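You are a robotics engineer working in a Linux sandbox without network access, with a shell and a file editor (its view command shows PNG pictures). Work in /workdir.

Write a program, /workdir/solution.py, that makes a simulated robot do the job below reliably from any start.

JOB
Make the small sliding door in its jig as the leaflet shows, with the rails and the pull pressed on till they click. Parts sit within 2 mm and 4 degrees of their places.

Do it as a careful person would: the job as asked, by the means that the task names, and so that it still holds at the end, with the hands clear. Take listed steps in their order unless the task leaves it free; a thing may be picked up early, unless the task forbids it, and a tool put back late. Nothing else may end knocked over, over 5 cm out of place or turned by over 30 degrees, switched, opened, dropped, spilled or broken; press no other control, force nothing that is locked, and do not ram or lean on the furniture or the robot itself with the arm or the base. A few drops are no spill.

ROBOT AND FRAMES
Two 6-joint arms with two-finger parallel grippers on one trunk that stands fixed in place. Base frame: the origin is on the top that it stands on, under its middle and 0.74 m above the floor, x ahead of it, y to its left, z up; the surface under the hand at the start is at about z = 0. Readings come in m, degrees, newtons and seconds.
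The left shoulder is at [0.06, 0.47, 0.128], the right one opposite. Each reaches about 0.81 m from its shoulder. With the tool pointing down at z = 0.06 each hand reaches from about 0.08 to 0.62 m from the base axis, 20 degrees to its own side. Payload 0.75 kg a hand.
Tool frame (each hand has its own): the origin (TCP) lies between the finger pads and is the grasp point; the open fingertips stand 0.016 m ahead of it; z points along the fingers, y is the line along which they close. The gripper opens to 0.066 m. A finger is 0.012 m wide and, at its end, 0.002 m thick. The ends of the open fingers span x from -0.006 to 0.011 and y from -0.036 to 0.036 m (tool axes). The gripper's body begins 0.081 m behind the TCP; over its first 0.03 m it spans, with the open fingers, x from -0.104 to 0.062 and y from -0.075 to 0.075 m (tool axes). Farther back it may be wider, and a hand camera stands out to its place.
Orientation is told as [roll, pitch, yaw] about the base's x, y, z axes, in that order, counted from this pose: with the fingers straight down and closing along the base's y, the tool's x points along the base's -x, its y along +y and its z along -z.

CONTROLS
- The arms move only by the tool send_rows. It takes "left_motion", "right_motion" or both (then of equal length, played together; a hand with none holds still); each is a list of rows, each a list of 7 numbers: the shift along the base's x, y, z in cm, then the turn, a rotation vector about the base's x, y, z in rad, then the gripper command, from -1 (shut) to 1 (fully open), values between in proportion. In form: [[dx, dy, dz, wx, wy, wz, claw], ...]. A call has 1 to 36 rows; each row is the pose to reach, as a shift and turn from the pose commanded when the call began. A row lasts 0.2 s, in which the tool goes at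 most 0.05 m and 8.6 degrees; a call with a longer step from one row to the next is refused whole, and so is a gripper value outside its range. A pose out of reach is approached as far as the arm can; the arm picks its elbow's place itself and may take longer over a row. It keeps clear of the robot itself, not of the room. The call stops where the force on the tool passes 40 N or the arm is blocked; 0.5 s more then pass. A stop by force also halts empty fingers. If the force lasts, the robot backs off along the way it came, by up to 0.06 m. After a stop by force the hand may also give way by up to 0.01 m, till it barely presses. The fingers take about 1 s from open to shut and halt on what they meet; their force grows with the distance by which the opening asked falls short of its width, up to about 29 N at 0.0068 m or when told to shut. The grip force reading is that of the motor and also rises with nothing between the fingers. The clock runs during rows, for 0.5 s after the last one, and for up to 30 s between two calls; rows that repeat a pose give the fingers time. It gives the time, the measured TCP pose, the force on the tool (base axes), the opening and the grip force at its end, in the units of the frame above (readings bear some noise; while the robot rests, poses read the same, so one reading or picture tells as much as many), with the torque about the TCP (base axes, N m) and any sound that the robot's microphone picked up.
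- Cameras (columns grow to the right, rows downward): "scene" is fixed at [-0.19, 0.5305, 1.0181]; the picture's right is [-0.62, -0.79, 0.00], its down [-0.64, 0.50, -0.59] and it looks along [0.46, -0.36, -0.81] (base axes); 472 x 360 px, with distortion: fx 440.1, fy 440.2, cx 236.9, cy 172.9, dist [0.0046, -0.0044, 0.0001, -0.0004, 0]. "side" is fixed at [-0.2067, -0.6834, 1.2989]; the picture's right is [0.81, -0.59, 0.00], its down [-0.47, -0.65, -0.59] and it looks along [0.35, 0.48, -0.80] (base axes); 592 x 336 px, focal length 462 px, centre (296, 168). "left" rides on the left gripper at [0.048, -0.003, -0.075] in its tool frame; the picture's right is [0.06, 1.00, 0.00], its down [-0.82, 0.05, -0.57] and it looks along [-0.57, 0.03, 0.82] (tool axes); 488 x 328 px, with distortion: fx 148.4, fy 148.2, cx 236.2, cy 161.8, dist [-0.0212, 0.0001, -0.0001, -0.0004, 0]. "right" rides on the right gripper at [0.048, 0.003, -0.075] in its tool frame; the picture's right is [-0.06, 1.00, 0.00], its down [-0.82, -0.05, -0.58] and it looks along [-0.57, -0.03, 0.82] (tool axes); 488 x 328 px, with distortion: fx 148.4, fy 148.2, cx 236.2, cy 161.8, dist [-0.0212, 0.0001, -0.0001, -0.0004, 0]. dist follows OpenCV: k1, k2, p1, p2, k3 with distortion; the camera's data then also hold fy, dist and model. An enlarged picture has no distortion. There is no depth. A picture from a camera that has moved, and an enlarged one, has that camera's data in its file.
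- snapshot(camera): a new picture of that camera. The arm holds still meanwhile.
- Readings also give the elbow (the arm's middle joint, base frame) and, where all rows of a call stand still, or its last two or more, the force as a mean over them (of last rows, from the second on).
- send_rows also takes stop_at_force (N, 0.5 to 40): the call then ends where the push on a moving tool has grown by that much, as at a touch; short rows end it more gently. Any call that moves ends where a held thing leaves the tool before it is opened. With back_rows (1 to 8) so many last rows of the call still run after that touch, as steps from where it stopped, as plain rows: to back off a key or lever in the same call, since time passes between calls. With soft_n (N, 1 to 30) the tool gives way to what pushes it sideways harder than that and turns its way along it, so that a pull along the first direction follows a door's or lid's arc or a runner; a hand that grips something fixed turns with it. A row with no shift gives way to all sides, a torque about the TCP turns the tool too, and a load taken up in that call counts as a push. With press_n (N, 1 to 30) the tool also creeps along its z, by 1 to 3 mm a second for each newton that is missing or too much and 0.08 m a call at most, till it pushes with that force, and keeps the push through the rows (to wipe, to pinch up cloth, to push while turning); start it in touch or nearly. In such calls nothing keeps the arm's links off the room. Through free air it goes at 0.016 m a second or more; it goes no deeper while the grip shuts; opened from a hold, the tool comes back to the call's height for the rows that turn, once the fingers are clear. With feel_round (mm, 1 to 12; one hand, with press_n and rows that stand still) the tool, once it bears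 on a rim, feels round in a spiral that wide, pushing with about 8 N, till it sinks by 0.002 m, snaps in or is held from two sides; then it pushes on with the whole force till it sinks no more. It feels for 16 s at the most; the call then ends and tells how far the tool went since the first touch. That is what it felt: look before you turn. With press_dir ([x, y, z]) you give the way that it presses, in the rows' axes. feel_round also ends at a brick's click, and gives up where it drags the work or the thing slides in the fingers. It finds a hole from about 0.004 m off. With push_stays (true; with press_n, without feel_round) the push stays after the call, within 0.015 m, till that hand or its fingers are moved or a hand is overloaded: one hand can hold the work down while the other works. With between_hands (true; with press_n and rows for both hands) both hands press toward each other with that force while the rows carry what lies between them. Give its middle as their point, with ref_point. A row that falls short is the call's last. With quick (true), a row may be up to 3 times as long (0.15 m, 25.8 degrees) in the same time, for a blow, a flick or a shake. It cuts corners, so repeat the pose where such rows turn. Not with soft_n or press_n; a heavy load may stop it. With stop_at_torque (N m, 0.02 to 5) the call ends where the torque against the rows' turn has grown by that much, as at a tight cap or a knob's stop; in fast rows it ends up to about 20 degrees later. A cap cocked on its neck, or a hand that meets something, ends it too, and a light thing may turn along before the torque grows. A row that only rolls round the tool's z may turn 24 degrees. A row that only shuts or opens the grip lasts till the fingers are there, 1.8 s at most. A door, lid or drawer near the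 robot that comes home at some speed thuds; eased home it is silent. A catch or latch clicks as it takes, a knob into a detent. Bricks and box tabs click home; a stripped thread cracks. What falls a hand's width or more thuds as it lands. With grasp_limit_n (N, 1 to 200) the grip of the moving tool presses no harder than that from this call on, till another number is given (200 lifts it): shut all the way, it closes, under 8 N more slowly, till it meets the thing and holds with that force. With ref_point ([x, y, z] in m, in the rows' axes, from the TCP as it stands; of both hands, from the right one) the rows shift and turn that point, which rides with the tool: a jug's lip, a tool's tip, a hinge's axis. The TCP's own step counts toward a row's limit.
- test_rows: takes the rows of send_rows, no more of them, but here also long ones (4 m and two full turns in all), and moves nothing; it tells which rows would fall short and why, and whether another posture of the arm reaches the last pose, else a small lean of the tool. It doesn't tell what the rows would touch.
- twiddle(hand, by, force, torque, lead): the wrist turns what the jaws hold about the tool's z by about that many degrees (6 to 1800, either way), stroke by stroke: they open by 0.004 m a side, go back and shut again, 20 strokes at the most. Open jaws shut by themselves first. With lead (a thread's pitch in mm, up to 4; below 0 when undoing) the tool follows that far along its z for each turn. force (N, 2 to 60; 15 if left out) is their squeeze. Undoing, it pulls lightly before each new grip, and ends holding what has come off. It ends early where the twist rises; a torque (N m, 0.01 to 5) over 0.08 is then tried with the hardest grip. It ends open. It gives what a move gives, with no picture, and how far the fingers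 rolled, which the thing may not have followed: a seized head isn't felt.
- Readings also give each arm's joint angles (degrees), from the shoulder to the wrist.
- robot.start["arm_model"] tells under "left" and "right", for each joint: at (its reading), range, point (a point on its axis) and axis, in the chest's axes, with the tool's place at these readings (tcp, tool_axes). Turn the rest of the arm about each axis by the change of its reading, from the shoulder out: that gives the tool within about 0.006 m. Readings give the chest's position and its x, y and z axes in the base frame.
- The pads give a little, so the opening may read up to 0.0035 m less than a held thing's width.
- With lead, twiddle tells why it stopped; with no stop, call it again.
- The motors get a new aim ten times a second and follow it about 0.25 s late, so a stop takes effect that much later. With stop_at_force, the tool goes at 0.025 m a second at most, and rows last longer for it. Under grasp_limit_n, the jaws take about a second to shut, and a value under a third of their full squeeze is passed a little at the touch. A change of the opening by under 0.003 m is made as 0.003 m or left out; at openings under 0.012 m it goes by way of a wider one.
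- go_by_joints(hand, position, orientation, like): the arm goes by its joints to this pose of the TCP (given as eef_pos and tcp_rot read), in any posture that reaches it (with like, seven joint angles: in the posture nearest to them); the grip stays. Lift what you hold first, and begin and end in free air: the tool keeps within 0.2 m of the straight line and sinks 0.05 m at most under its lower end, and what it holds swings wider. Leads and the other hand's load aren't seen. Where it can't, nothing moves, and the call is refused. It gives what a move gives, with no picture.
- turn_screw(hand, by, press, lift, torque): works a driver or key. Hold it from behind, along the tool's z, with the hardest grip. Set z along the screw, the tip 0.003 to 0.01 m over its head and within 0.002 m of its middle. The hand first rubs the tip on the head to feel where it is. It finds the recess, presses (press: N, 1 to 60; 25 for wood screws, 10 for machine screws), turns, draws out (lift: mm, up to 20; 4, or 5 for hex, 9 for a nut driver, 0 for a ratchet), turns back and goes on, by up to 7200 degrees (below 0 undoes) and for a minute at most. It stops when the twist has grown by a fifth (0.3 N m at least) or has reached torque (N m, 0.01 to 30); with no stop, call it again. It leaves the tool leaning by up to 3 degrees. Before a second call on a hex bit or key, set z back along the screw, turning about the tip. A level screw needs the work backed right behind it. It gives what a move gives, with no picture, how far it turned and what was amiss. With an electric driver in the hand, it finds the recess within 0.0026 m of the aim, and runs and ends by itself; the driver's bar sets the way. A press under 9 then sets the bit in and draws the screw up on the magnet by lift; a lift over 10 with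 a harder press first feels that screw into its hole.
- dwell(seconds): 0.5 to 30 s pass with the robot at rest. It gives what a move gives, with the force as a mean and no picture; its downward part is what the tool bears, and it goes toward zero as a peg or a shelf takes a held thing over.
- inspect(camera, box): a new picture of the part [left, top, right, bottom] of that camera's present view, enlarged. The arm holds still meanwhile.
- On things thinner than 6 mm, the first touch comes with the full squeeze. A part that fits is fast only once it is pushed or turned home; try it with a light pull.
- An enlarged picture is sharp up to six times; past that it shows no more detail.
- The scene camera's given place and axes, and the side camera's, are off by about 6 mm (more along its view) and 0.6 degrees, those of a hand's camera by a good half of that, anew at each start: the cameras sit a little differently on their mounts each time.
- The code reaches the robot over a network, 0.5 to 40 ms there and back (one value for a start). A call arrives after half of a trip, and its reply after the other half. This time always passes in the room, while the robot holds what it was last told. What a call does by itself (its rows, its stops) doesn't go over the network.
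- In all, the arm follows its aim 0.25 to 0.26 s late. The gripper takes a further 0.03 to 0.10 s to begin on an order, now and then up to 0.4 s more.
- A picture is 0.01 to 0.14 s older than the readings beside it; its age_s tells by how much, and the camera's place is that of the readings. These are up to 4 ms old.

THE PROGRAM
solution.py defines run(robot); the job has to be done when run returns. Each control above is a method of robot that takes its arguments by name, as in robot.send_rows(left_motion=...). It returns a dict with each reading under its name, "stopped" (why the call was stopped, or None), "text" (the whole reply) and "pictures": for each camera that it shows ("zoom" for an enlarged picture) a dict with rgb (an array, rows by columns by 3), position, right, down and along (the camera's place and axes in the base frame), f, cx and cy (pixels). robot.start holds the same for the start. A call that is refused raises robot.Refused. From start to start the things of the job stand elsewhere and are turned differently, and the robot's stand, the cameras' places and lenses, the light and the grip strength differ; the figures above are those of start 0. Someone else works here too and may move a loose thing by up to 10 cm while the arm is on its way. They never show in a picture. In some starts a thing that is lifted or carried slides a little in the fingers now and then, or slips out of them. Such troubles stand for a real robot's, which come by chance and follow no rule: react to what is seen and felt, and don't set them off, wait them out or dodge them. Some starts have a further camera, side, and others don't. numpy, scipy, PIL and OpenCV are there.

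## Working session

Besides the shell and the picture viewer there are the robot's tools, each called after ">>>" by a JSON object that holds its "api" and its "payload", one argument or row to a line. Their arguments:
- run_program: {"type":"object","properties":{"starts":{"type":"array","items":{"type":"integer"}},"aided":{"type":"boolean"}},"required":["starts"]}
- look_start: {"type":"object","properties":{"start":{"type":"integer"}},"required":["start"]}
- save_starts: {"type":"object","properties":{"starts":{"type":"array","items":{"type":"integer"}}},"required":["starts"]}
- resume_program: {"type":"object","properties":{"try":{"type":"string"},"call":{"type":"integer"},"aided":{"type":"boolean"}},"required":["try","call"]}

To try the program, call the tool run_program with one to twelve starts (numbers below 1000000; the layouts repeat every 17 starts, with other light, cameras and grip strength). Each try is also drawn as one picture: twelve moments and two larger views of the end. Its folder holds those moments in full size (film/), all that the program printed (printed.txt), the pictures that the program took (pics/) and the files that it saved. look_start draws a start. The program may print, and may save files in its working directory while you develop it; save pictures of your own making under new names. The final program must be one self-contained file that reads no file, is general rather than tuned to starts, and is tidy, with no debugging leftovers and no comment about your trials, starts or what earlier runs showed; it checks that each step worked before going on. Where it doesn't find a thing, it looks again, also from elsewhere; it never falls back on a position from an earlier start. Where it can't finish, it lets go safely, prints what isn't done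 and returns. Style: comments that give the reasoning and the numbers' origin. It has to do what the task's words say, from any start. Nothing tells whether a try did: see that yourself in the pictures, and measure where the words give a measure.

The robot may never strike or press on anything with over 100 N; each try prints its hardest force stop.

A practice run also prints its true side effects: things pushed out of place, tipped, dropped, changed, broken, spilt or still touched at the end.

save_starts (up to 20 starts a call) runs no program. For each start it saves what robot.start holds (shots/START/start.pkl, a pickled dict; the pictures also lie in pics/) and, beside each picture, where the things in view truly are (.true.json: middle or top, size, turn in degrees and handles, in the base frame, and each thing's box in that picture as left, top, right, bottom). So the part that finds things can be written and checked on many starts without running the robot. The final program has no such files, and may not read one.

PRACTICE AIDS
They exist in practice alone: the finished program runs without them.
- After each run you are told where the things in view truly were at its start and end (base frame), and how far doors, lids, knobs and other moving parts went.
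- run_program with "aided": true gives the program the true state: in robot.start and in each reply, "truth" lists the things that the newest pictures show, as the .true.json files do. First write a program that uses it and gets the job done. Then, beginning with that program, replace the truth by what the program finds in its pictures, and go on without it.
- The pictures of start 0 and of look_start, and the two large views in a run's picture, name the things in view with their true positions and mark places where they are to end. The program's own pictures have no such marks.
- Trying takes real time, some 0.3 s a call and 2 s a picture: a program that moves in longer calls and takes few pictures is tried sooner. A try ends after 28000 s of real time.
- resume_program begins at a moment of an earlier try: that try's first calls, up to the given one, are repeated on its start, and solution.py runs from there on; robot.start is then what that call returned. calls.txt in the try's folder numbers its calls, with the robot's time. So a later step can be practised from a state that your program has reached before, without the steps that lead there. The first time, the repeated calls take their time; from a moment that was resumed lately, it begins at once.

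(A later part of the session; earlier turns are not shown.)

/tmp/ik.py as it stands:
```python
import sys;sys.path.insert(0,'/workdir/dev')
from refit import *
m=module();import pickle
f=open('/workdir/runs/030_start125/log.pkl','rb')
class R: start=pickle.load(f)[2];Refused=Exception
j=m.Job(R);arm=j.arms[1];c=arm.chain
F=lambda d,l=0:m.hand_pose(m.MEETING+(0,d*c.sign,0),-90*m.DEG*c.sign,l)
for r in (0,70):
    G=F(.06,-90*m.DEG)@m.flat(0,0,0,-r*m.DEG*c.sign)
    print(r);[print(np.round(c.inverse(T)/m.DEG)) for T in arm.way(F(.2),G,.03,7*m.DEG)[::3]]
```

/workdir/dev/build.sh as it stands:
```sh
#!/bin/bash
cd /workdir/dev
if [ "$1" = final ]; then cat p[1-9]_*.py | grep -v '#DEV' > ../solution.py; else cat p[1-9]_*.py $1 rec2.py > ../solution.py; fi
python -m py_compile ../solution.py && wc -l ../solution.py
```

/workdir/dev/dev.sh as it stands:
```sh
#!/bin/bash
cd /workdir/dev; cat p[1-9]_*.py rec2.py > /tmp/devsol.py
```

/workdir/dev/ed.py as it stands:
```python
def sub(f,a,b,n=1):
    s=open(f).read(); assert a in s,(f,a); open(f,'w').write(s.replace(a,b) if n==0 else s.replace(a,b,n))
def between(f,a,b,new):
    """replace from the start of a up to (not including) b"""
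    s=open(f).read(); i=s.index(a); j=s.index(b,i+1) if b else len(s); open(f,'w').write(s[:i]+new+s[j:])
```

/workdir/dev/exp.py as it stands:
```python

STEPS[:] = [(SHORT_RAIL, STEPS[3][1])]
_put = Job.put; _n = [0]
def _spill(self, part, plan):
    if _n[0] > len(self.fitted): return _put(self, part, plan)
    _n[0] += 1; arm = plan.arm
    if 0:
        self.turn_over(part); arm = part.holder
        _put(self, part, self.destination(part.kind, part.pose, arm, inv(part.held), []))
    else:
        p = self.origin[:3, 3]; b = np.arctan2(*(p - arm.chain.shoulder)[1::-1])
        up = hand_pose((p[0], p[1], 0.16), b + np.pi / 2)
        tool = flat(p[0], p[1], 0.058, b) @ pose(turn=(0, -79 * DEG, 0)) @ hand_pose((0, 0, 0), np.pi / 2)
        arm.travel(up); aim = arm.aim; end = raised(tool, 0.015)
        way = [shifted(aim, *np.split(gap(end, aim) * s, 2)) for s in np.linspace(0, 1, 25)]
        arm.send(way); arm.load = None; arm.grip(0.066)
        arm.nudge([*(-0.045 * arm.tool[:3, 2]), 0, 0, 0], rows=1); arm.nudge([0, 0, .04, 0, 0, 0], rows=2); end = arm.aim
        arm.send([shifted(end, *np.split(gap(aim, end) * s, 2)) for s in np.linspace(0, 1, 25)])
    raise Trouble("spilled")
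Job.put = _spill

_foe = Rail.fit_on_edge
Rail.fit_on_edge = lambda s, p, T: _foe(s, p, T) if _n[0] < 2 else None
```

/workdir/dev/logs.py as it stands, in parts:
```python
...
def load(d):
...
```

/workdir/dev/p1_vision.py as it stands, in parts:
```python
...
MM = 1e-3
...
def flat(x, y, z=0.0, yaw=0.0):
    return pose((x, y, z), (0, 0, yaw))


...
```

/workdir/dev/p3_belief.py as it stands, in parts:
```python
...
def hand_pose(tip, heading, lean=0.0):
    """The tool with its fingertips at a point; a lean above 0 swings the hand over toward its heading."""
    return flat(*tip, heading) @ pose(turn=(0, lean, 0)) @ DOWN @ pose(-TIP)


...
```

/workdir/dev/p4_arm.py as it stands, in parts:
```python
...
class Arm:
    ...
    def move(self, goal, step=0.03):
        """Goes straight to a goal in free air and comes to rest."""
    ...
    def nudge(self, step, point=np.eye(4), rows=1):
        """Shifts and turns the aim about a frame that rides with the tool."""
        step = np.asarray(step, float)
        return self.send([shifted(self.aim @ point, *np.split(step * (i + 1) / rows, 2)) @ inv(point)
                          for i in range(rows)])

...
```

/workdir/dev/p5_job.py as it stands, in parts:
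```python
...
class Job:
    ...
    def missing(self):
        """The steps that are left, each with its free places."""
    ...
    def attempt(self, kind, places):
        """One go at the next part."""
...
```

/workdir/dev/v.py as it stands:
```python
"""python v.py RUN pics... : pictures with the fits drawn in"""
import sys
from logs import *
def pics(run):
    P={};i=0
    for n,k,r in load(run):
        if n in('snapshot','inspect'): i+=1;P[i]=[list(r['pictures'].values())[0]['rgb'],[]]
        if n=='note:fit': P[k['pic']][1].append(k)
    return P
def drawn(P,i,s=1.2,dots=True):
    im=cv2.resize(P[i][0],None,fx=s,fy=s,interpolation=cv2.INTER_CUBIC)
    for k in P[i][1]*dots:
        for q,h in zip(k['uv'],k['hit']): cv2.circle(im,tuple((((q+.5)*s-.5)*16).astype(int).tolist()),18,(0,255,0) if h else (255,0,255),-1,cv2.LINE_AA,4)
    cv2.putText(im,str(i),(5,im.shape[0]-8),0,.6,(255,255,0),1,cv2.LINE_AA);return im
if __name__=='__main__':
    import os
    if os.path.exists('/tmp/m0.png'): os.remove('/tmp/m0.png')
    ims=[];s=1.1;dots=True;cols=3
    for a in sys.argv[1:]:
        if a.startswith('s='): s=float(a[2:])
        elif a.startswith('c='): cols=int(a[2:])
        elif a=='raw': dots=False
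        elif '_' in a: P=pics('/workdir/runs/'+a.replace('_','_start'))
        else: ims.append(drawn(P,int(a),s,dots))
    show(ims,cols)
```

```bash
cd /workdir/dev; sed -i "s/start=pickle.load(f)\[2\]/start=load('030_start118')[0][2]/" /tmp/ik.py; python3 /tmp/ik.py 2>&1 | cut -c1-150 | tail -22
```

```text
0
[ 52.0  -4.0  93.0   2.0  88.0 -38.0]
[ 47.0 -10.0 104.0  17.0  69.0 -47.0]
[ 42.0 -13.0 115.0  41.0  52.0 -66.0]
[  40.0  -11.0  125.0   80.0   45.0 -101.0]
[  42.0   -1.0  131.0  118.0   57.0 -137.0]
70
[ 51.0  -3.0  92.0   3.0  90.0 -37.0]
[ 44.0  -4.0  96.0  20.0  83.0 -35.0]
[ 39.0  -4.0 103.0  38.0  74.0 -37.0]
[ 36.0  -5.0 112.0  59.0  65.0 -42.0]
[ 36.0  -4.0 122.0  85.0  59.0 -54.0]
[ 41.0   0.0 131.0 117.0  59.0 -69.0]
```

```bash
cd /workdir/dev; cat >> ed.py <<'E'
def once(f,a,b):
    s=open(f).read()
    if b and b in s and a not in s or (a in b and b in s): return
    if not b and a not in s: return
    assert a in s,(f,a[:80]); open(f,'w').write(s.replace(a,b,1))
E
python3 - <<'E' 2>&1 | cut -c1-200
from ed import *
f='p5_job.py'
once(f,"        grip, unrolled = hand_pose(tip, roll - heading), flat(0, 0, 0, roll)\n","        grip = hand_pose(tip, roll - heading)\n")
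once(f,"            taker.move(goal @ clear @ unrolled)\n","")
once(f,"# The taker's fingers keep clear of the giver's: 3 cm farther along a rail, or 70 degrees farther round the pull.","# The taker's fingers keep clear of the giver's: 3 cm farther along a rail, or 70 degrees round the pull.")
E
cat > exp3.py <<'E'

def experiment(job, arm, part, robot):
    arm.load = None
    job.upset.add(job.missing()[0][0])
    while job.missing() and max(job.setbacks.values(), default=0) < 3:
        job.attempt(*job.missing()[0])
    print(job.missing() and "Not done" or "done")
E
python3 mkresume.py 030_125 797 exp3.py 2>&1 | cut -c1-200
```

```text
1928 ../solution.py
```

>>> {"api": "resume_program", "payload": {
  "try": "030_start125",
  "call": 797,
  "aided": true
}}

```text
start 125: the program ran to its end; ended at 930 s after 261 calls; force stops 0; side effects: none; picture: runs/031_start125/film.png
truly, at the start (base frame, m): red blossom strip middle [0.107, 0.244, 0.018], turned -117.0 degrees; blue wave strip middle [0.228, -0.307, 0.018], turned -94.0 degrees; long black rail middle [0.289, 0.369, 0.006], turned -94.0 degrees; short black rail middle [0.381, -0.177, 0.006], turned -100.0 degrees; long black rail middle [0.365, 0.363, 0.006], turned -80.0 degrees; short black rail middle [0.393, -0.279, 0.006], turned -164.0 degrees; brass pull middle [0.091, -0.1, 0.007], turned 177.0 degrees; sliding door core middle [0.281, 0.02, 0.015], turned -90.0 degrees; door leaflet middle [0.561, 0.084, 0.133], turned -81.0 degrees
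truly, at the end (base frame, m): red blossom strip middle [0.31, 0.019, 0.016], turned -90.0 degrees; blue wave strip middle [0.252, 0.019, 0.016], turned -90.0 degrees; long black rail middle [0.219, 0.019, 0.024], turned -90.0 degrees; short black rail middle [0.281, -0.121, 0.024], turned -90.0 degrees; long black rail middle [0.343, 0.019, 0.024], turned -90.0 degrees; short black rail middle [0.281, 0.159, 0.024], turned -90.0 degrees; brass pull middle [0.281, 0.114, 0.015], turned 29.0 degrees; sliding door core middle [0.281, 0.019, 0.015], turned -90.0 degrees; strip rest middle [0.107, 0.244, 0.008], turned -118.0 degrees; door leaflet middle [0.561, 0.084, 0.133], turned -81.0 degrees; strip rest middle [0.228, -0.306, 0.008], turned -92.0 degrees
done
```

```bash
cd /workdir; W=180 ./L 031_125 ' steer | fit .*(door|jig)_at good=True| sink | align | leaflet ' ; cd dev; P=$(grep ' meet ' ../runs/031_start125/log.txt | grep miss | head -1 | sed 's/.* p\([0-9]*\) .*/\1/'); python3 v.py 031_125 $((P-2)) $((P+1)) $((P+2)) s=0.7 c=3 2>&1 | cut -c1-200; python3 mkresume.py 030_122 897 exp3.py 2>&1 | cut -c1-200
```

```text
c26 p12 present of=b+1.00/r+0.80/l+1.00/l+0.93/s+1.00/s+1.00/p-0.00
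c26 p12 seen kind=pull at=[71.8 150.0 -81.0 69.2]/[25.1 -24.0 -621.0 138.5]
c34 p18 face cup=0.07143 plug=0.7368
c34 p18 fit what=where good=True share=0.8219/0.8219 d=[-1.4 1.5 0.8 -0.2 0.1 -0.1] found={plug:13/19 side:47/54}
c34 p18 lies kind=pull at=[-100.2 139.7 0.0 -0.0 0.0 -21.5]
c35 p18 test n=2 room=0.005 reply=every row is in reach
c35 p18 plan kind=pull cost=4.042 arm=left at=[148.1 -81.6 0.0 -0.1 -0.0 69.2] grip=[-1.9 -1.9 21.5 -0.0 -0.0 -135.0] goal=[-16.9 0.0 0.0] direct=False
c39 p21 fit what=where good=True share=0.975/0.975 d=[0.2 0.0 1.3 -0.2 -0.0 -0.0] found={plug:9/9 side:30/31}
c44 p24 fit what=where good=True share=0.9615/0.9615 d=[-0.0 0.1 0.7 0.0 -0.1 -0.0] found={plug:10/12 side:40/40}
c62 p24 gripped w=0.0226 miss=[0.7 -0.1 1.2 -0.1 -0.1 0.0] tip=[-0.7 0.1 4.3]
c66 p27 fit what=where good=True share=0.94/0.94 d=[-0.3 -0.3 -0.4 -0.5 0.5 0.0] found={plug:9/12 side:38/38}
c66 p27 held tip=[-0.1 -0.1 4.6] turn=[-0.6 -0.3 135.0] T=brass:141,-79,49,41,178
c93 p27 meet miss=[-0.1 2.6 -0.0 -0.0 0.1 0.1] j=[49.8 8.3 119.8 126.8 54.7 -71.4] g=[52.1 7.6 121.8 124.6 52.7 -142.7]
c104 p31 fit what=where good=True share=0.8793/0.8793 d=[-0.6 0.4 2.4 1.4 1.2 -0.0] found={cup:11/16 side:40/42}
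c104 p31 held tip=[0.7 -0.3 0.5] turn=[1.5 0.5 -65.0] T=brass:279,-2,85,30,4
c109 p34 fit what=where good=True share=0.9107/0.9107 d=[-0.3 0.1 -0.1 1.0 2.7 -0.0] found={cup:11/15 side:40/41}
c109 p34 held tip=[0.9 -0.4 0.6] turn=[3.3 2.1 -65.0] T=brass:289,19,64,30,3
c131 p34 hover d=[0.1 0.1 3.4 0.5 -0.4 -0.0] T=brass:281,2,28,29,2
c139 p34 touch d=[0.8 1.6 0.6 0.7 -0.5 -0.0] push=10.5 T=brass:282,4,25,29,2
c139 p34 down d=[0.8 1.6 0.6 0.7 -0.5 -0.0] push=10.5 k=False T=brass:282,4,25,29,2
c141 p34 relax F=[-1.5 -4.9 4.6] push=3.802 at=[288.4 7.4 35.2]
c142 p34 relax F=[4.3 7.9 8.8] push=10.11 at=[288.4 7.3 35.3]
c143 p34 relax F=[-3.3 -4.6 2.9] push=2.174 at=[288.4 7.4 35.2]
c144 p34 relax F=[4.6 7.8 8.2] push=9.496 at=[288.4 7.3 35.3]
c145 p34 relax F=[-1.0 -4.9 2.8] push=2.261 at=[288.4 7.4 35.3]
c146 p34 relax F=[2.5 5.8 6.2] push=7.146 at=[288.4 7.3 35.3]
c154 p37 fit what=where good=True share=0.6977/0.6977 d=[-0.5 0.6 0.1 0.0 -0.0 0.0] found={cup:9/9 side:21/34}
c156 p37 test n=2 room=0.005 reply=every row is in reach
c156 p37 plan kind=pull cost=0.03432 arm=left at=[286.3 3.9 18.0 0.0 -0.0 0.7] grip=[1.9 -1.9 20.5 0.0 0.0 -45.0] goal=[95.1 0.0 -90.0] direct=True
c160 p40 fit what=where good=True share=0.8571/0.8571 d=[-0.1 -0.5 0.1 0.1 -0.0 0.0] found={cup:9/9 side:27/33}
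c164 p43 fit what=where good=True share=0.8868/0.8868 d=[0.1 -0.0 0.2 -0.0 0.0 0.0] found={cup:12/12 side:35/41}
c182 p43 gripped w=0.0382 miss=[0.9 -1.1 -0.1 -0.0 0.1 0.3] tip=[-0.9 1.1 4.6]
c186 p46 fit what=where good=True share=0.8833/0.8833 d=[-0.2 -0.2 -0.3 -0.8 1.4 -0.0] found={cup:11/15 side:42/45}
c186 p46 held tip=[-0.9 1.1 5.0] turn=[-1.0 0.9 45.3] T=brass:279,7,50,36,2
c191 p49 fit what=where good=True share=0.8966/0.8966 d=[-0.2 -0.0 -0.0 0.3 1.9 0.0] found={cup:12/15 side:40/43}
c191 p49 held tip=[-0.9 1.2 5.0] turn=[-1.4 2.5 45.3] T=brass:294,100,63,36,1
c210 p49 hover d=[0.9 -0.8 5.3 -0.9 -0.3 0.4] T=brass:282,114,30,36,3
c214 p49 touch d=[0.0 -0.4 -0.4 -0.6 0.1 0.6] push=0.5166 T=brass:281,114,24,36,3
c218 p49 down d=[-0.6 0.5 6.5 -0.0 0.5 0.6] push=2.655 k=False T=brass:280,115,20,36,2
c257 p50 TEXT text=the left tool went since the first touch: [0.0015, -0.0013, -0.0069] | heard: snap | stopped in row 3 (left hand): it sank and bears again, or is held from two s
c257 p50 felt F=[-0.4 0.6 2.7] k=True T=brass:281,114,15,29,0
c257 p50 pressed at=[-1.3 1.9 1.9] push=2.62 k=True T=brass:281,114,15,29,0
c261 p50 DONE kind=pull T=brass:281,114,15,29,0
c261 p50 end cpu=9.869
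1928 ../solution.py
```

View /tmp/m0.png

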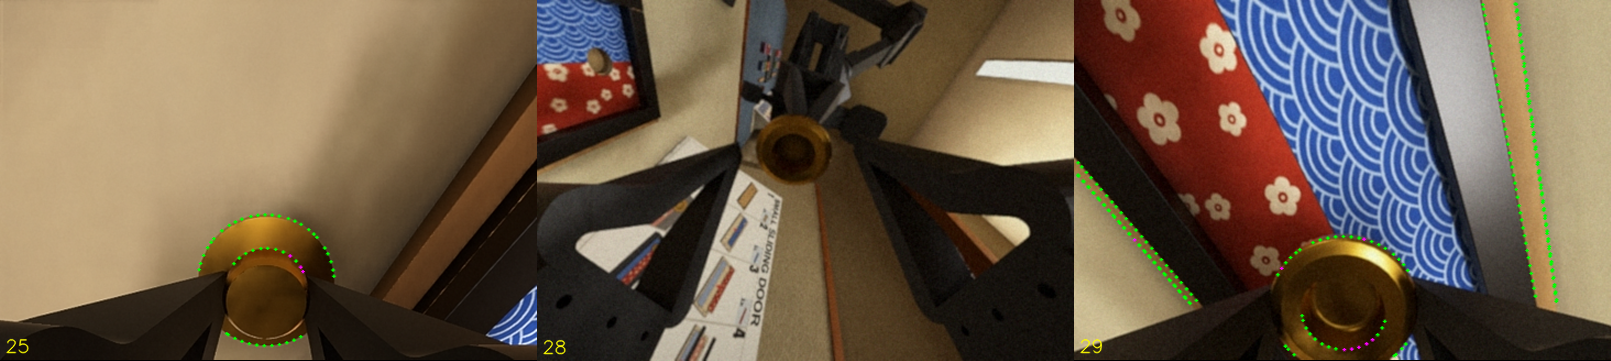

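>>> {"api": "resume_program", "payload": {
  "try": "030_start122",
  "call": 897,
  "aided": true
}}

```text
start 122: the program ran to its end; ended at 1202 s after 356 calls; force stops 0; side effects: none; picture: runs/032_start122/film.png
truly, at the start (base frame, m): red blossom strip middle [0.098, 0.188, 0.018], turned -108.0 degrees; blue wave strip middle [0.228, -0.374, 0.018], turned -74.0 degrees; long black rail middle [0.442, 0.304, 0.006], turned 93.0 degrees; short black rail middle [0.431, -0.005, 0.006], turned 21.0 degrees; long black rail middle [0.288, 0.341, 0.006], turned 115.0 degrees; short black rail middle [0.389, -0.361, 0.006], turned -166.0 degrees; brass pull middle [0.363, -0.484, 0.007], turned 69.0 degrees; sliding door core middle [0.281, -0.03, 0.015], turned -90.0 degrees; door leaflet middle [0.59, 0.013, 0.133], turned -91.0 degrees; strip rest middle [0.228, -0.374, 0.008], turned -72.0 degrees
truly, at the end (base frame, m): red blossom strip middle [0.31, -0.029, 0.016], turned -90.0 degrees; blue wave strip middle [0.253, -0.029, 0.016], turned -90.0 degrees; long black rail middle [0.219, -0.029, 0.024], turned 90.0 degrees; short black rail middle [0.282, 0.111, 0.024], turned 90.0 degrees; long black rail middle [0.343, -0.029, 0.024], turned 90.0 degrees; short black rail middle [0.281, -0.169, 0.024], turned -90.0 degrees; brass pull middle [0.282, 0.066, 0.015], turned 32.0 degrees; sliding door core middle [0.281, -0.029, 0.015], turned -90.0 degrees; strip rest middle [0.098, 0.188, 0.008], turned -109.0 degrees; strip rest middle [0.228, -0.374, 0.008], turned -72.0 degrees; door leaflet middle [0.59, 0.013, 0.133], turned -91.0 degrees
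Setback: the pull slipped out of the fingers.
done
```

```bash
cd /workdir; W=150 K=' face | meet | held |TROUBLE| plan | pressed ' ./L 032_122 ' test '; cd dev; python3 - <<'E' 2>&1 | cut -c1-200
from ed import *
once('p4_arm.py',"                self.nudge([*self.now.force[:2] / aside * 3 * MM, 0, 0, 0, 0])\n","                self.nudge([*self.now.force[:2] / 4 * MM, 0, 0, 0, 0])  # the arm is at most 4 N per mm stiff\n")
E
bash build.sh; bash dev.sh; mkdir -p old/v10; cp p[1-5]_*.py old/v10/
cat > /workdir/E <<'E'
#!/usr/bin/env python
"""E RUNNO : last true poses of the parts relative to their places (aided dev runs)"""
import sys,glob,pickle,numpy as np
for d in sorted(glob.glob(f'/workdir/runs/{sys.argv[1]}_*'),key=lambda d:int(d.split('start')[1])):
    f=open(d+'/log.pkl','rb');best=None
    while True:
        try: n,k,r=pickle.load(f)
        except Exception: break
        t=[x for x in (r.get('truth') or [] if isinstance(r,dict) else []) if 'centre' in x and 'rest' not in x['name'] and 'leaflet' not in x['name']]
        if len(t)>=7: best=t
    P=[(x['name'].split()[0],np.array(x['centre'])*1000,x['yaw'],x.get('tilt',0)) for x in best]
    c=np.mean([p[1] for p in P if p[0] in('long','short')],0);out=[]
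    for n,p,y,t in P:
        q=p-c;q[2]=p[2]
        w={'red':(28.2,0,16),'blue':(-28.2,0,16),'long':(np.sign(q[0])*61.8,0,24),'short':(0,np.sign(q[1])*140,24),'brass':(0,95.1,14.6)}.get(n)
        if w: out.append(f"{n[0]}{np.linalg.norm(q-w):.1f}")
    print(d.split('start')[1],*out)
E
chmod +x /workdir/E
```

```text
c35 p18 face cup=0.0625 plug=0.7647
c36 p18 plan kind=pull cost=4.059 arm=right at=[319.5 -489.1 0.1 -0.0 -0.0 96.8] grip=[-1.9 -1.9 21.5 -0.0 -0.0 -135.0] goal=[31.4 0.0 90.0] direct=Fa
c67 p27 held tip=[0.7 0.6 6.2] turn=[-0.7 -0.3 135.3] T=brass:309,-493,62,137,179
c95 p27 meet miss=[0.1 -0.9 0.7 -0.0 -0.1 0.1] j=[53.1 10.4 120.6 124.4 50.9 -70.5] g=[50.7 8.8 122.0 124.5 55.5 -141.4]
c106 p31 held tip=[2.5 1.0 -1.1] turn=[-0.0 0.2 154.7] T=brass:280,3,86,51,1
c111 p34 held tip=[2.4 0.9 -1.2] turn=[-0.2 1.0 154.7] T=brass:289,-16,65,51,1
c162 p37 plan kind=pull cost=0.03527 arm=left at=[281.8 3.6 18.0 -0.0 -0.0 90.7] grip=[-1.9 -1.9 20.5 -0.0 -0.0 -135.0] goal=[95.1 0.0 0.0] direct=Tru
c197 p46 held tip=[1.0 0.8 3.2] turn=[-0.2 1.2 134.9] T=brass:281,5,57,50,2
c198 p46 TEXT text=stopped in row 4 (left hand): the held thing left the tool; the commanded pose is now the measured one
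c198 p46 TROUBLE why=the pull slipped out of the fingers T=brass:301,56,25,55,0
c234 p64 face cup=1 plug=0.7368
c235 p64 plan kind=pull cost=0.06167 arm=left at=[299.7 58.3 18.0 0.0 -0.0 110.7] grip=[-1.9 -1.9 20.5 -0.0 -0.0 -135.0] goal=[95.1 0.0 0.0] direct=Tr
c268 p73 held tip=[1.4 1.3 2.4] turn=[0.8 1.3 135.0] T=brass:299,58,56,54,2
c273 p76 held tip=[1.5 1.2 2.3] turn=[0.3 1.8 135.0] T=brass:295,51,61,34,1
c342 p77 pressed at=[2.8 1.7 1.8] push=17.93 k=True T=brass:282,66,15,32,0
1905 ../solution.py
```

>>> {"api": "run_program", "payload": {
  "starts": [124,131,132,133,134,135,136,137,138,139,140,141],
  "aided": true
}}

```text
start 124: the program ran to its end; ended at 824 s after 955 calls; force stops 0; side effects: none; picture: runs/033_start124/film.png
truly, at the start (base frame, m): red blossom strip middle [0.084, 0.168, 0.018], turned -90.0 degrees; blue wave strip middle [0.214, -0.417, 0.018], turned -89.0 degrees; long black rail middle [0.181, 0.288, 0.006], turned -105.0 degrees; short black rail middle [0.341, -0.399, 0.006], turned 145.0 degrees; long black rail middle [0.389, 0.248, 0.006], turned -101.0 degrees; short black rail middle [0.087, -0.201, 0.006], turned -45.0 degrees; brass pull middle [0.437, -0.45, 0.007], turned 81.0 degrees; sliding door core middle [0.281, -0.08, 0.015], turned -90.0 degrees; door leaflet middle [0.553, -0.165, 0.133], turned -86.0 degrees; strip rest middle [0.084, 0.168, 0.008], turned -92.0 degrees; strip rest middle [0.214, -0.417, 0.008], turned -88.0 degrees
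truly, at the end (base frame, m): red blossom strip middle [0.309, -0.08, 0.016], turned -90.0 degrees; blue wave strip middle [0.252, -0.081, 0.016], turned -90.0 degrees; long black rail middle [0.219, -0.081, 0.024], turned 90.0 degrees; short black rail middle [0.28, 0.059, 0.024], turned -90.0 degrees; long black rail middle [0.343, -0.08, 0.024], turned -90.0 degrees; short black rail middle [0.282, -0.221, 0.024], turned -90.0 degrees; brass pull middle [0.28, 0.014, 0.015], turned 150.0 degrees; strip rest middle [0.214, -0.417, 0.008], turned -88.0 degrees; door leaflet middle [0.553, -0.165, 0.133], turned -86.0 degrees
The door is assembled.

start 131: the program ran to its end; ended at 793 s after 871 calls; force stops 0; side effects: none; picture: runs/033_start131/film.png
truly, at the start (base frame, m): red blossom strip middle [0.225, 0.326, 0.018], turned -88.0 degrees; blue wave strip middle [0.266, -0.359, 0.018], turned -95.0 degrees; long black rail middle [0.303, 0.35, 0.006], turned -85.0 degrees; short black rail middle [0.104, -0.028, 0.006], turned -175.0 degrees; long black rail middle [0.093, 0.246, 0.006], turned -113.0 degrees; short black rail middle [0.419, -0.428, 0.006], turned -27.0 degrees; brass pull middle [0.058, -0.286, 0.007], turned 7.0 degrees; strip rest middle [0.266, -0.359, 0.008], turned -94.0 degrees; strip rest middle [0.225, 0.326, 0.008], turned -90.0 degrees
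truly, at the end (base frame, m): red blossom strip middle [0.309, -0.031, 0.016], turned -90.0 degrees; blue wave strip middle [0.251, -0.031, 0.016], turned -90.0 degrees; long black rail middle [0.218, -0.031, 0.024], turned -90.0 degrees; short black rail middle [0.28, 0.109, 0.024], turned -90.0 degrees; long black rail middle [0.342, -0.031, 0.024], turned 90.0 degrees; short black rail middle [0.28, -0.171, 0.024], turned 90.0 degrees; brass pull middle [0.28, 0.064, 0.015], turned -15.0 degrees; strip rest middle [0.266, -0.359, 0.008], turned -94.0 degrees; strip rest middle [0.225, 0.326, 0.008], turned -90.0 degrees
The door is assembled.

start 132: the program ran to its end; ended at 1235 s after 1273 calls; force stops 0; side effects: none; picture: runs/033_start132/film.png
truly, at the start (base frame, m): red blossom strip middle [0.14, 0.276, 0.018], turned -117.0 degrees; blue wave strip middle [0.255, -0.367, 0.018], turned -90.0 degrees; long black rail middle [0.312, 0.318, 0.006], turned 99.0 degrees; short black rail middle [0.378, -0.259, 0.006], turned -9.0 degrees; long black rail middle [0.428, 0.224, 0.006], turned 72.0 degrees; short black rail middle [0.448, -0.359, 0.006], turned -88.0 degrees; brass pull middle [0.011, -0.332, 0.007], turned -16.0 degrees
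truly, at the end (base frame, m): red blossom strip middle [0.31, -0.03, 0.016], turned -90.0 degrees; blue wave strip middle [0.252, -0.03, 0.016], turned -90.0 degrees; long black rail middle [0.343, -0.03, 0.024], turned 90.0 degrees; short black rail middle [0.281, 0.11, 0.024], turned 90.0 degrees; long black rail middle [0.219, -0.03, 0.024], turned 90.0 degrees; short black rail middle [0.281, -0.17, 0.024], turned -90.0 degrees; brass pull middle [0.281, 0.065, 0.015], turned -33.0 degrees; strip rest middle [0.255, -0.367, 0.008], turned -89.0 degrees; strip rest middle [0.14, 0.276, 0.008], turned -118.0 degrees
Setback: the red strip slipped out of the fingers.
Setback: the red strip slipped out of the fingers.
Setback: the red strip slipped out of the fingers.
Setback: the long rail slipped out of the fingers.
Setback: the pull slipped out of the fingers.
The door is assembled.

start 133: the program ran to its end; ended at 804 s after 942 calls; force stops 0; side effects: none; picture: runs/033_start133/film.png
truly, at the start (base frame, m): red blossom strip middle [0.254, 0.45, 0.018], turned -81.0 degrees; blue wave strip middle [0.238, -0.254, 0.018], turned -88.0 degrees; long black rail middle [0.417, 0.303, 0.006], turned -89.0 degrees; short black rail middle [0.371, -0.171, 0.006], turned -123.0 degrees; long black rail middle [0.353, 0.491, 0.006], turned -96.0 degrees; short black rail middle [0.085, -0.028, 0.006], turned -14.0 degrees; brass pull middle [0.397, -0.28, 0.007], turned 89.0 degrees; door leaflet middle [0.55, 0.134, 0.133], turned -91.0 degrees
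truly, at the end (base frame, m): red blossom strip middle [0.258, 0.071, 0.016], turned -90.0 degrees; blue wave strip middle [0.201, 0.071, 0.016], turned -90.0 degrees; long black rail middle [0.292, 0.071, 0.024], turned -90.0 degrees; short black rail middle [0.23, -0.069, 0.024], turned -90.0 degrees; long black rail middle [0.168, 0.071, 0.024], turned 90.0 degrees; short black rail middle [0.23, 0.211, 0.024], turned 90.0 degrees; brass pull middle [0.23, 0.166, 0.015], turned 104.0 degrees; strip rest middle [0.254, 0.45, 0.008], turned -83.0 degrees; strip rest middle [0.238, -0.254, 0.008], turned -87.0 degrees
The door is assembled.

start 134: the program ran to its end; ended at 3431 s after 3343 calls; force stops 0; side effects: none; picture: runs/033_start134/film.png
truly, at the start (base frame, m): red blossom strip middle [0.224, 0.388, 0.018], turned -88.0 degrees; blue wave strip middle [0.227, -0.26, 0.018], turned -117.0 degrees; long black rail middle [0.413, 0.414, 0.006], turned 87.0 degrees; short black rail middle [0.429, -0.103, 0.006], turned -1.0 degrees; long black rail middle [0.326, 0.403, 0.006], turned -94.0 degrees; short black rail middle [0.112, -0.034, 0.006], turned 90.0 degrees; brass pull middle [0.427, -0.358, 0.007], turned -89.0 degrees; strip rest middle [0.227, -0.26, 0.008], turned -115.0 degrees; door leaflet middle [0.579, 0.152, 0.133], turned -88.0 degrees
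truly, at the end (base frame, m): red blossom strip middle [0.311, 0.071, 0.016], turned 90.0 degrees; blue wave strip middle [0.254, 0.071, 0.016], turned -90.0 degrees; long black rail middle [0.344, 0.07, 0.024], turned 90.0 degrees; short black rail middle [0.282, -0.07, 0.024], turned 90.0 degrees; long black rail middle [0.22, 0.07, 0.024], turned -90.0 degrees; short black rail middle [0.282, 0.21, 0.024], turned 90.0 degrees; brass pull middle [0.3, 0.178, 0.025], turned 67.0 degrees; strip rest middle [0.224, 0.388, 0.008], turned -89.0 degrees; strip rest middle [0.227, -0.26, 0.008], turned -115.0 degrees; door leaflet middle [0.579, 0.152, 0.133], turned -88.0 degrees
Setback: the fingers missed the pull.
Setback: the fingers missed the pull.
Setback: the fingers missed the pull.
Setback: the pull isn't where it was expected.
Setback: the fingers missed the pull.
Setback: the fingers missed the pull.
Setback: the pull isn't where it was expected.
Setback: the pull isn't where it was expected.
Not done: pull.

start 135: the program ran to its end; ended at 866 s after 972 calls; force stops 0; side effects: none; picture: runs/033_start135/film.png
truly, at the start (base frame, m): red blossom strip middle [0.226, 0.449, 0.018], turned -82.0 degrees; blue wave strip middle [0.225, -0.248, 0.018], turned -88.0 degrees; long black rail middle [0.057, 0.204, 0.006], turned 135.0 degrees; short black rail middle [0.427, 0.01, 0.006], turned -45.0 degrees; long black rail middle [0.363, 0.45, 0.006], turned 74.0 degrees; short black rail middle [0.371, -0.195, 0.006], turned 119.0 degrees; brass pull middle [0.083, -0.198, 0.007], turned -10.0 degrees
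truly, at the end (base frame, m): red blossom strip middle [0.309, 0.071, 0.016], turned -90.0 degrees; blue wave strip middle [0.251, 0.071, 0.016], turned -90.0 degrees; long black rail middle [0.218, 0.071, 0.024], turned 90.0 degrees; short black rail middle [0.28, 0.211, 0.024], turned 90.0 degrees; long black rail middle [0.342, 0.071, 0.024], turned 90.0 degrees; short black rail middle [0.28, -0.069, 0.024], turned 90.0 degrees; brass pull middle [0.28, 0.166, 0.015], turned 10.0 degrees; strip rest middle [0.226, 0.449, 0.008], turned -84.0 degrees; strip rest middle [0.225, -0.248, 0.008], turned -86.0 degrees
Setback: the pull slipped out of the fingers.
The door is assembled.

start 136: the program ran to its end; ended at 807 s after 922 calls; force stops 0; side effects: none; picture: runs/033_start136/film.png
truly, at the start (base frame, m): red blossom strip middle [0.253, 0.328, 0.018], turned -88.0 degrees; blue wave strip middle [0.198, -0.308, 0.018], turned -79.0 degrees; long black rail middle [0.123, 0.178, 0.006], turned 68.0 degrees; short black rail middle [0.384, -0.308, 0.006], turned -180.0 degrees; long black rail middle [0.433, 0.416, 0.006], turned 82.0 degrees; short black rail middle [0.377, -0.455, 0.006], turned 107.0 degrees; brass pull middle [0.49, -0.205, 0.007], turned -133.0 degrees
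truly, at the end (base frame, m): red blossom strip middle [0.308, 0.02, 0.016], turned -90.0 degrees; blue wave strip middle [0.252, 0.02, 0.016], turned -90.0 degrees; long black rail middle [0.342, 0.02, 0.024], turned 90.0 degrees; short black rail middle [0.28, -0.12, 0.024], turned -90.0 degrees; long black rail middle [0.218, 0.02, 0.024], turned 90.0 degrees; short black rail middle [0.28, 0.16, 0.024], turned -90.0 degrees; brass pull middle [0.28, 0.115, 0.015], turned -119.0 degrees; strip rest middle [0.253, 0.328, 0.008], turned -90.0 degrees; strip rest middle [0.198, -0.308, 0.008], turned -78.0 degrees
The door is assembled.

start 137: the program ran to its end; ended at 907 s after 1012 calls; force stops 0; side effects: none; picture: runs/033_start137/film.png
truly, at the start (base frame, m): red blossom strip middle [0.114, 0.226, 0.018], turned -88.0 degrees; blue wave strip middle [0.291, -0.388, 0.018], turned -78.0 degrees; long black rail middle [0.264, 0.304, 0.006], turned -86.0 degrees; short black rail middle [0.039, -0.248, 0.006], turned 104.0 degrees; long black rail middle [0.348, 0.336, 0.006], turned 91.0 degrees; short black rail middle [0.169, -0.264, 0.006], turned 89.0 degrees; brass pull middle [0.071, -0.337, 0.007], turned 95.0 degrees; strip rest middle [0.114, 0.226, 0.008], turned -89.0 degrees; door leaflet middle [0.535, -0.062, 0.133], turned -83.0 degrees
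truly, at the end (base frame, m): red blossom strip middle [0.26, -0.079, 0.016], turned -90.0 degrees; blue wave strip middle [0.203, -0.08, 0.016], turned -90.0 degrees; long black rail middle [0.293, -0.08, 0.024], turned -90.0 degrees; short black rail middle [0.232, -0.22, 0.024], turned 90.0 degrees; long black rail middle [0.169, -0.08, 0.024], turned 90.0 degrees; short black rail middle [0.231, 0.06, 0.024], turned 90.0 degrees; brass pull middle [0.231, 0.015, 0.015], turned 89.0 degrees; strip rest middle [0.29, -0.389, 0.008], turned -76.0 degrees; strip rest middle [0.114, 0.226, 0.008], turned -89.0 degrees
The door is assembled.

start 138: the program ran to its end; ended at 774 s after 878 calls; force stops 0; side effects: none; picture: runs/033_start138/film.png
truly, at the start (base frame, m): red blossom strip middle [0.259, 0.303, 0.018], turned -101.0 degrees; blue wave strip middle [0.255, -0.351, 0.018], turned -101.0 degrees; long black rail middle [0.453, 0.151, 0.006], turned 88.0 degrees; short black rail middle [0.443, -0.205, 0.006], turned -88.0 degrees; long black rail middle [0.348, 0.321, 0.006], turned -87.0 degrees; short black rail middle [0.092, -0.316, 0.006], turned -124.0 degrees; brass pull middle [0.509, -0.358, 0.007], turned 72.0 degrees; sliding door core middle [0.281, -0.03, 0.015], turned -90.0 degrees; door leaflet middle [0.609, 0.09, 0.133], turned -91.0 degrees
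truly, at the end (base frame, m): red blossom strip middle [0.309, -0.029, 0.016], turned -90.0 degrees; blue wave strip middle [0.252, -0.029, 0.016], turned -90.0 degrees; long black rail middle [0.218, -0.029, 0.024], turned 90.0 degrees; short black rail middle [0.28, -0.169, 0.024], turned -90.0 degrees; long black rail middle [0.342, -0.029, 0.024], turned -90.0 degrees; short black rail middle [0.28, 0.111, 0.024], turned -90.0 degrees; brass pull middle [0.28, 0.066, 0.015], turned 147.0 degrees; strip rest middle [0.255, -0.351, 0.008], turned -100.0 degrees; strip rest middle [0.259, 0.303, 0.008], turned -102.0 degrees
The door is assembled.

start 139: the program ran to its end; ended at 824 s after 977 calls; force stops 0; side effects: none; picture: runs/033_start139/film.png
truly, at the start (base frame, m): red blossom strip middle [0.098, 0.188, 0.018], turned -108.0 degrees; blue wave strip middle [0.228, -0.374, 0.018], turned -74.0 degrees; long black rail middle [0.442, 0.304, 0.006], turned 93.0 degrees; short black rail middle [0.431, -0.005, 0.006], turned 21.0 degrees; long black rail middle [0.288, 0.341, 0.006], turned 115.0 degrees; short black rail middle [0.389, -0.361, 0.006], turned -166.0 degrees; brass pull middle [0.362, -0.484, 0.007], turned 69.0 degrees; sliding door core middle [0.281, -0.03, 0.015], turned -90.0 degrees; door leaflet middle [0.59, 0.013, 0.133], turned -91.0 degrees; strip rest middle [0.228, -0.374, 0.008], turned -72.0 degrees; strip rest middle [0.098, 0.188, 0.008], turned -109.0 degrees
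truly, at the end (base frame, m): red blossom strip middle [0.31, -0.031, 0.016], turned -90.0 degrees; blue wave strip middle [0.253, -0.031, 0.016], turned -90.0 degrees; long black rail middle [0.22, -0.031, 0.024], turned 90.0 degrees; short black rail middle [0.282, 0.109, 0.024], turned 90.0 degrees; long black rail middle [0.344, -0.031, 0.024], turned 90.0 degrees; short black rail middle [0.282, -0.171, 0.024], turned -90.0 degrees; brass pull middle [0.282, 0.064, 0.015], turned 146.0 degrees; strip rest middle [0.228, -0.374, 0.008], turned -72.0 degrees; strip rest middle [0.098, 0.188, 0.008], turned -109.0 degrees
The door is assembled.

start 140: the program ran to its end; ended at 812 s after 951 calls; force stops 0; side effects: none; picture: runs/033_start140/film.png
truly, at the start (base frame, m): red blossom strip middle [0.245, 0.454, 0.018], turned -91.0 degrees; blue wave strip middle [0.177, -0.295, 0.018], turned -71.0 degrees; long black rail middle [0.35, 0.445, 0.006], turned -74.0 degrees; short black rail middle [0.317, -0.205, 0.006], turned -166.0 degrees; long black rail middle [0.131, 0.106, 0.006], turned 83.0 degrees; short black rail middle [0.419, -0.235, 0.006], turned 36.0 degrees; brass pull middle [0.355, -0.384, 0.007], turned 107.0 degrees; sliding door core middle [0.281, 0.07, 0.015], turned -90.0 degrees; door leaflet middle [0.571, 0.057, 0.133], turned -96.0 degrees; strip rest middle [0.177, -0.295, 0.008], turned -70.0 degrees
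truly, at the end (base frame, m): red blossom strip middle [0.308, 0.071, 0.016], turned -90.0 degrees; blue wave strip middle [0.251, 0.07, 0.016], turned -90.0 degrees; long black rail middle [0.342, 0.071, 0.024], turned -90.0 degrees; short black rail middle [0.28, 0.211, 0.024], turned -90.0 degrees; long black rail middle [0.218, 0.071, 0.024], turned 90.0 degrees; short black rail middle [0.28, -0.069, 0.024], turned 90.0 degrees; brass pull middle [0.28, 0.166, 0.015], turned 144.0 degrees; strip rest middle [0.245, 0.454, 0.008], turned -92.0 degrees; strip rest middle [0.177, -0.295, 0.008], turned -70.0 degrees
The door is assembled.

start 141: the program ran to its end; ended at 926 s after 1054 calls; force stops 0; side effects: none; picture: runs/033_start141/film.png
truly, at the start (base frame, m): red blossom strip middle [0.084, 0.168, 0.018], turned -90.0 degrees; blue wave strip middle [0.215, -0.417, 0.018], turned -89.0 degrees; long black rail middle [0.181, 0.288, 0.006], turned -105.0 degrees; short black rail middle [0.341, -0.399, 0.006], turned 145.0 degrees; long black rail middle [0.389, 0.249, 0.006], turned -101.0 degrees; short black rail middle [0.087, -0.201, 0.006], turned -44.0 degrees; brass pull middle [0.437, -0.449, 0.007], turned 81.0 degrees; sliding door core middle [0.281, -0.08, 0.015], turned -90.0 degrees; door leaflet middle [0.553, -0.165, 0.133], turned -86.0 degrees; strip rest middle [0.215, -0.417, 0.008], turned -88.0 degrees
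truly, at the end (base frame, m): red blossom strip middle [0.309, -0.08, 0.016], turned -90.0 degrees; blue wave strip middle [0.253, -0.081, 0.016], turned -90.0 degrees; long black rail middle [0.218, -0.081, 0.024], turned 90.0 degrees; short black rail middle [0.28, 0.059, 0.024], turned -90.0 degrees; long black rail middle [0.342, -0.08, 0.024], turned -90.0 degrees; short black rail middle [0.281, -0.221, 0.024], turned -90.0 degrees; brass pull middle [0.28, 0.014, 0.015], turned 150.0 degrees; strip rest middle [0.214, -0.417, 0.008], turned -88.0 degrees; door leaflet middle [0.553, -0.165, 0.133], turned -86.0 degrees
Setback: the long rail slipped out of the fingers.
The door is assembled.
```

```bash
cd /workdir; ./S 033 2>&1 | grep -v 'held thing left' | cut -c1-150; ./E 033 2>&1 | cut -c1-150
```

```text
124 (L5) 955 823.8 s send picks 7 felt 1 settle 5 | The door is assembled.
131 (L12) 871 793.3 s send picks 9 felt 1 settle 2 | The door is assembled.
132 (L13) 1273 1235.2 s se picks 14 felt 2 settle 6 | The door is assembled.
     c195 p53 t187 TROUBLE why=the red strip slipped out of the fingers T=red:136,280,18,-117,0
     c275 p86 t283 TROUBLE why=the red strip slipped out of the fingers T=red:186,184,9,-107,15
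     c356 p119 t382 TROUBLE why=the red strip slipped out of the fingers T=red:301,-18,23,-90,5
133 (L14) 942 803.7 s send picks 9 felt 0 settle 4 | The door is assembled.
134 (L15) 3343 3431.3 s se picks 16 felt 43 settle 5 | Not done: pull.
     c1346 p203 t1224 TROUBLE why=the fingers missed the pull T=brass:278,161,25,-12,21
     c1412 p227 t1305 TROUBLE why=the fingers missed the pull T=brass:271,154,30,-3,40
     c1930 p290 t1851 TROUBLE why=the fingers missed the pull T=brass:302,162,25,54,0
     c2132 p327 t2077 TROUBLE why=the pull isn't where it was expected T=brass:303,182,25,15,0
     c2471 p371 t2463 TROUBLE why=the fingers missed the pull T=brass:302,162,25,67,0
     c2819 p415 t2859 TROUBLE why=the fingers missed the pull T=brass:301,165,25,105,0
     c3029 p452 t3078 TROUBLE why=the pull isn't where it was expected T=brass:301,173,25,108,0
135 (L16) 972 866.0 s send picks 9 felt 1 settle 3 | The door is assembled.
     c758 p150 t623 TROUBLE why=the pull slipped out of the fingers T=brass:56,-223,9,-78,175
136 (L0) 922 807.5 s send picks 9 felt 0 settle 2 | The door is assembled.
137 (L1) 1012 906.5 s sen picks 9 felt 1 settle 4 | The door is assembled.
138 (L2) 878 774.4 s send picks 9 felt 1 settle 2 | The door is assembled.
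139 (L3) 977 824.2 s send picks 9 felt 1 settle 2 | The door is assembled.
140 (L4) 951 812.0 s send picks 9 felt 0 settle 3 | The door is assembled.
141 (L5) 1054 925.6 s sen picks 8 felt 1 settle 4 | The door is assembled.
     c438 p96 t374 TROUBLE why=the long rail slipped out of the fingers T=long:181,280,6,-106,0
124 r0.8 b0.8 l0.3 s1.0 l0.8 s1.0 b1.1
131 r0.8 b0.8 l0.2 s0.0 l0.2 s0.0 b0.4
132 r0.8 b0.8 l0.2 s0.0 l0.2 s0.0 b0.4
133 r0.2 b0.8 l0.2 s0.0 l0.2 s0.0 b0.4
134 r1.3 b1.0 l0.2 s0.0 l0.2 s0.0 b24.5
135 r0.8 b0.8 l0.2 s0.0 l0.2 s0.0 b0.4
136 r0.2 b0.2 l0.2 s0.0 l0.2 s0.0 b0.4
137 r1.1 b0.1 l0.0 s0.8 l0.5 s0.2 b0.5
138 r0.8 b0.2 l0.2 s0.0 l0.2 s0.0 b0.4
139 r0.2 b0.8 l0.2 s0.0 l0.2 s0.0 b0.4
140 r0.2 b1.3 l0.2 s0.0 l0.2 s0.0 b0.4
141 r0.9 b1.0 l0.5 s0.4 l0.8 s0.8 b0.6
```

```bash
cd /workdir; ls; ls dev; wc -l dev/p*.py; ls runs 2>/dev/null | tail -20
```

```text
E
L
S
__pycache__
dev
mont.py
pics
runs
shots
solution.py
start0
summ.py
arm0.py
arm1.py
base.py
build.sh
calls.py
chain0.py
cup.py
dev.sh
door0.py
door1.py
doorev.py
doorev2.py
doorev3.py
doorhist.py
ed.py
edge.py
ends.py
ends2.py
exp.py
exp2.py
exp3.py
f1.py
f2.py
face.py
face2.py
feels.py
fine.py
fing.py
fing2.py
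fing3.py
geo0.py
heldhist.py
holes.py
j1.py
j2.py
jt.py
lay.py
leaf.py
leaf2.py
logs.py
mapchk.py
mkresume.py
mp.py
old
one.py
p1_vision.py
p2_shapes.py
p3_belief.py
p4_arm.py
p5_job.py
pegs.py
piv.py
pl.py
plot.py
pres.py
rec.py
rec2.py
refit.py
replay.py
res.py
stiff.py
tr.py
v.py
v1.py
v2.py
z.py
zchk.py
zz.py
  315 dev/p1_vision.py
  333 dev/p2_shapes.py
  170 dev/p3_belief.py
  325 dev/p4_arm.py
  698 dev/p5_job.py
   13 dev/pegs.py
   14 dev/piv.py
   17 dev/pl.py
   12 dev/plot.py
   14 dev/pres.py
 1911 total
030_start125
030_start126
030_start127
030_start128
030_start129
030_start130
031_start125
032_start122
033_start124
033_start131
033_start132
033_start133
033_start134
033_start135
033_start136
033_start137
033_start138
033_start139
033_start140
033_start141
```

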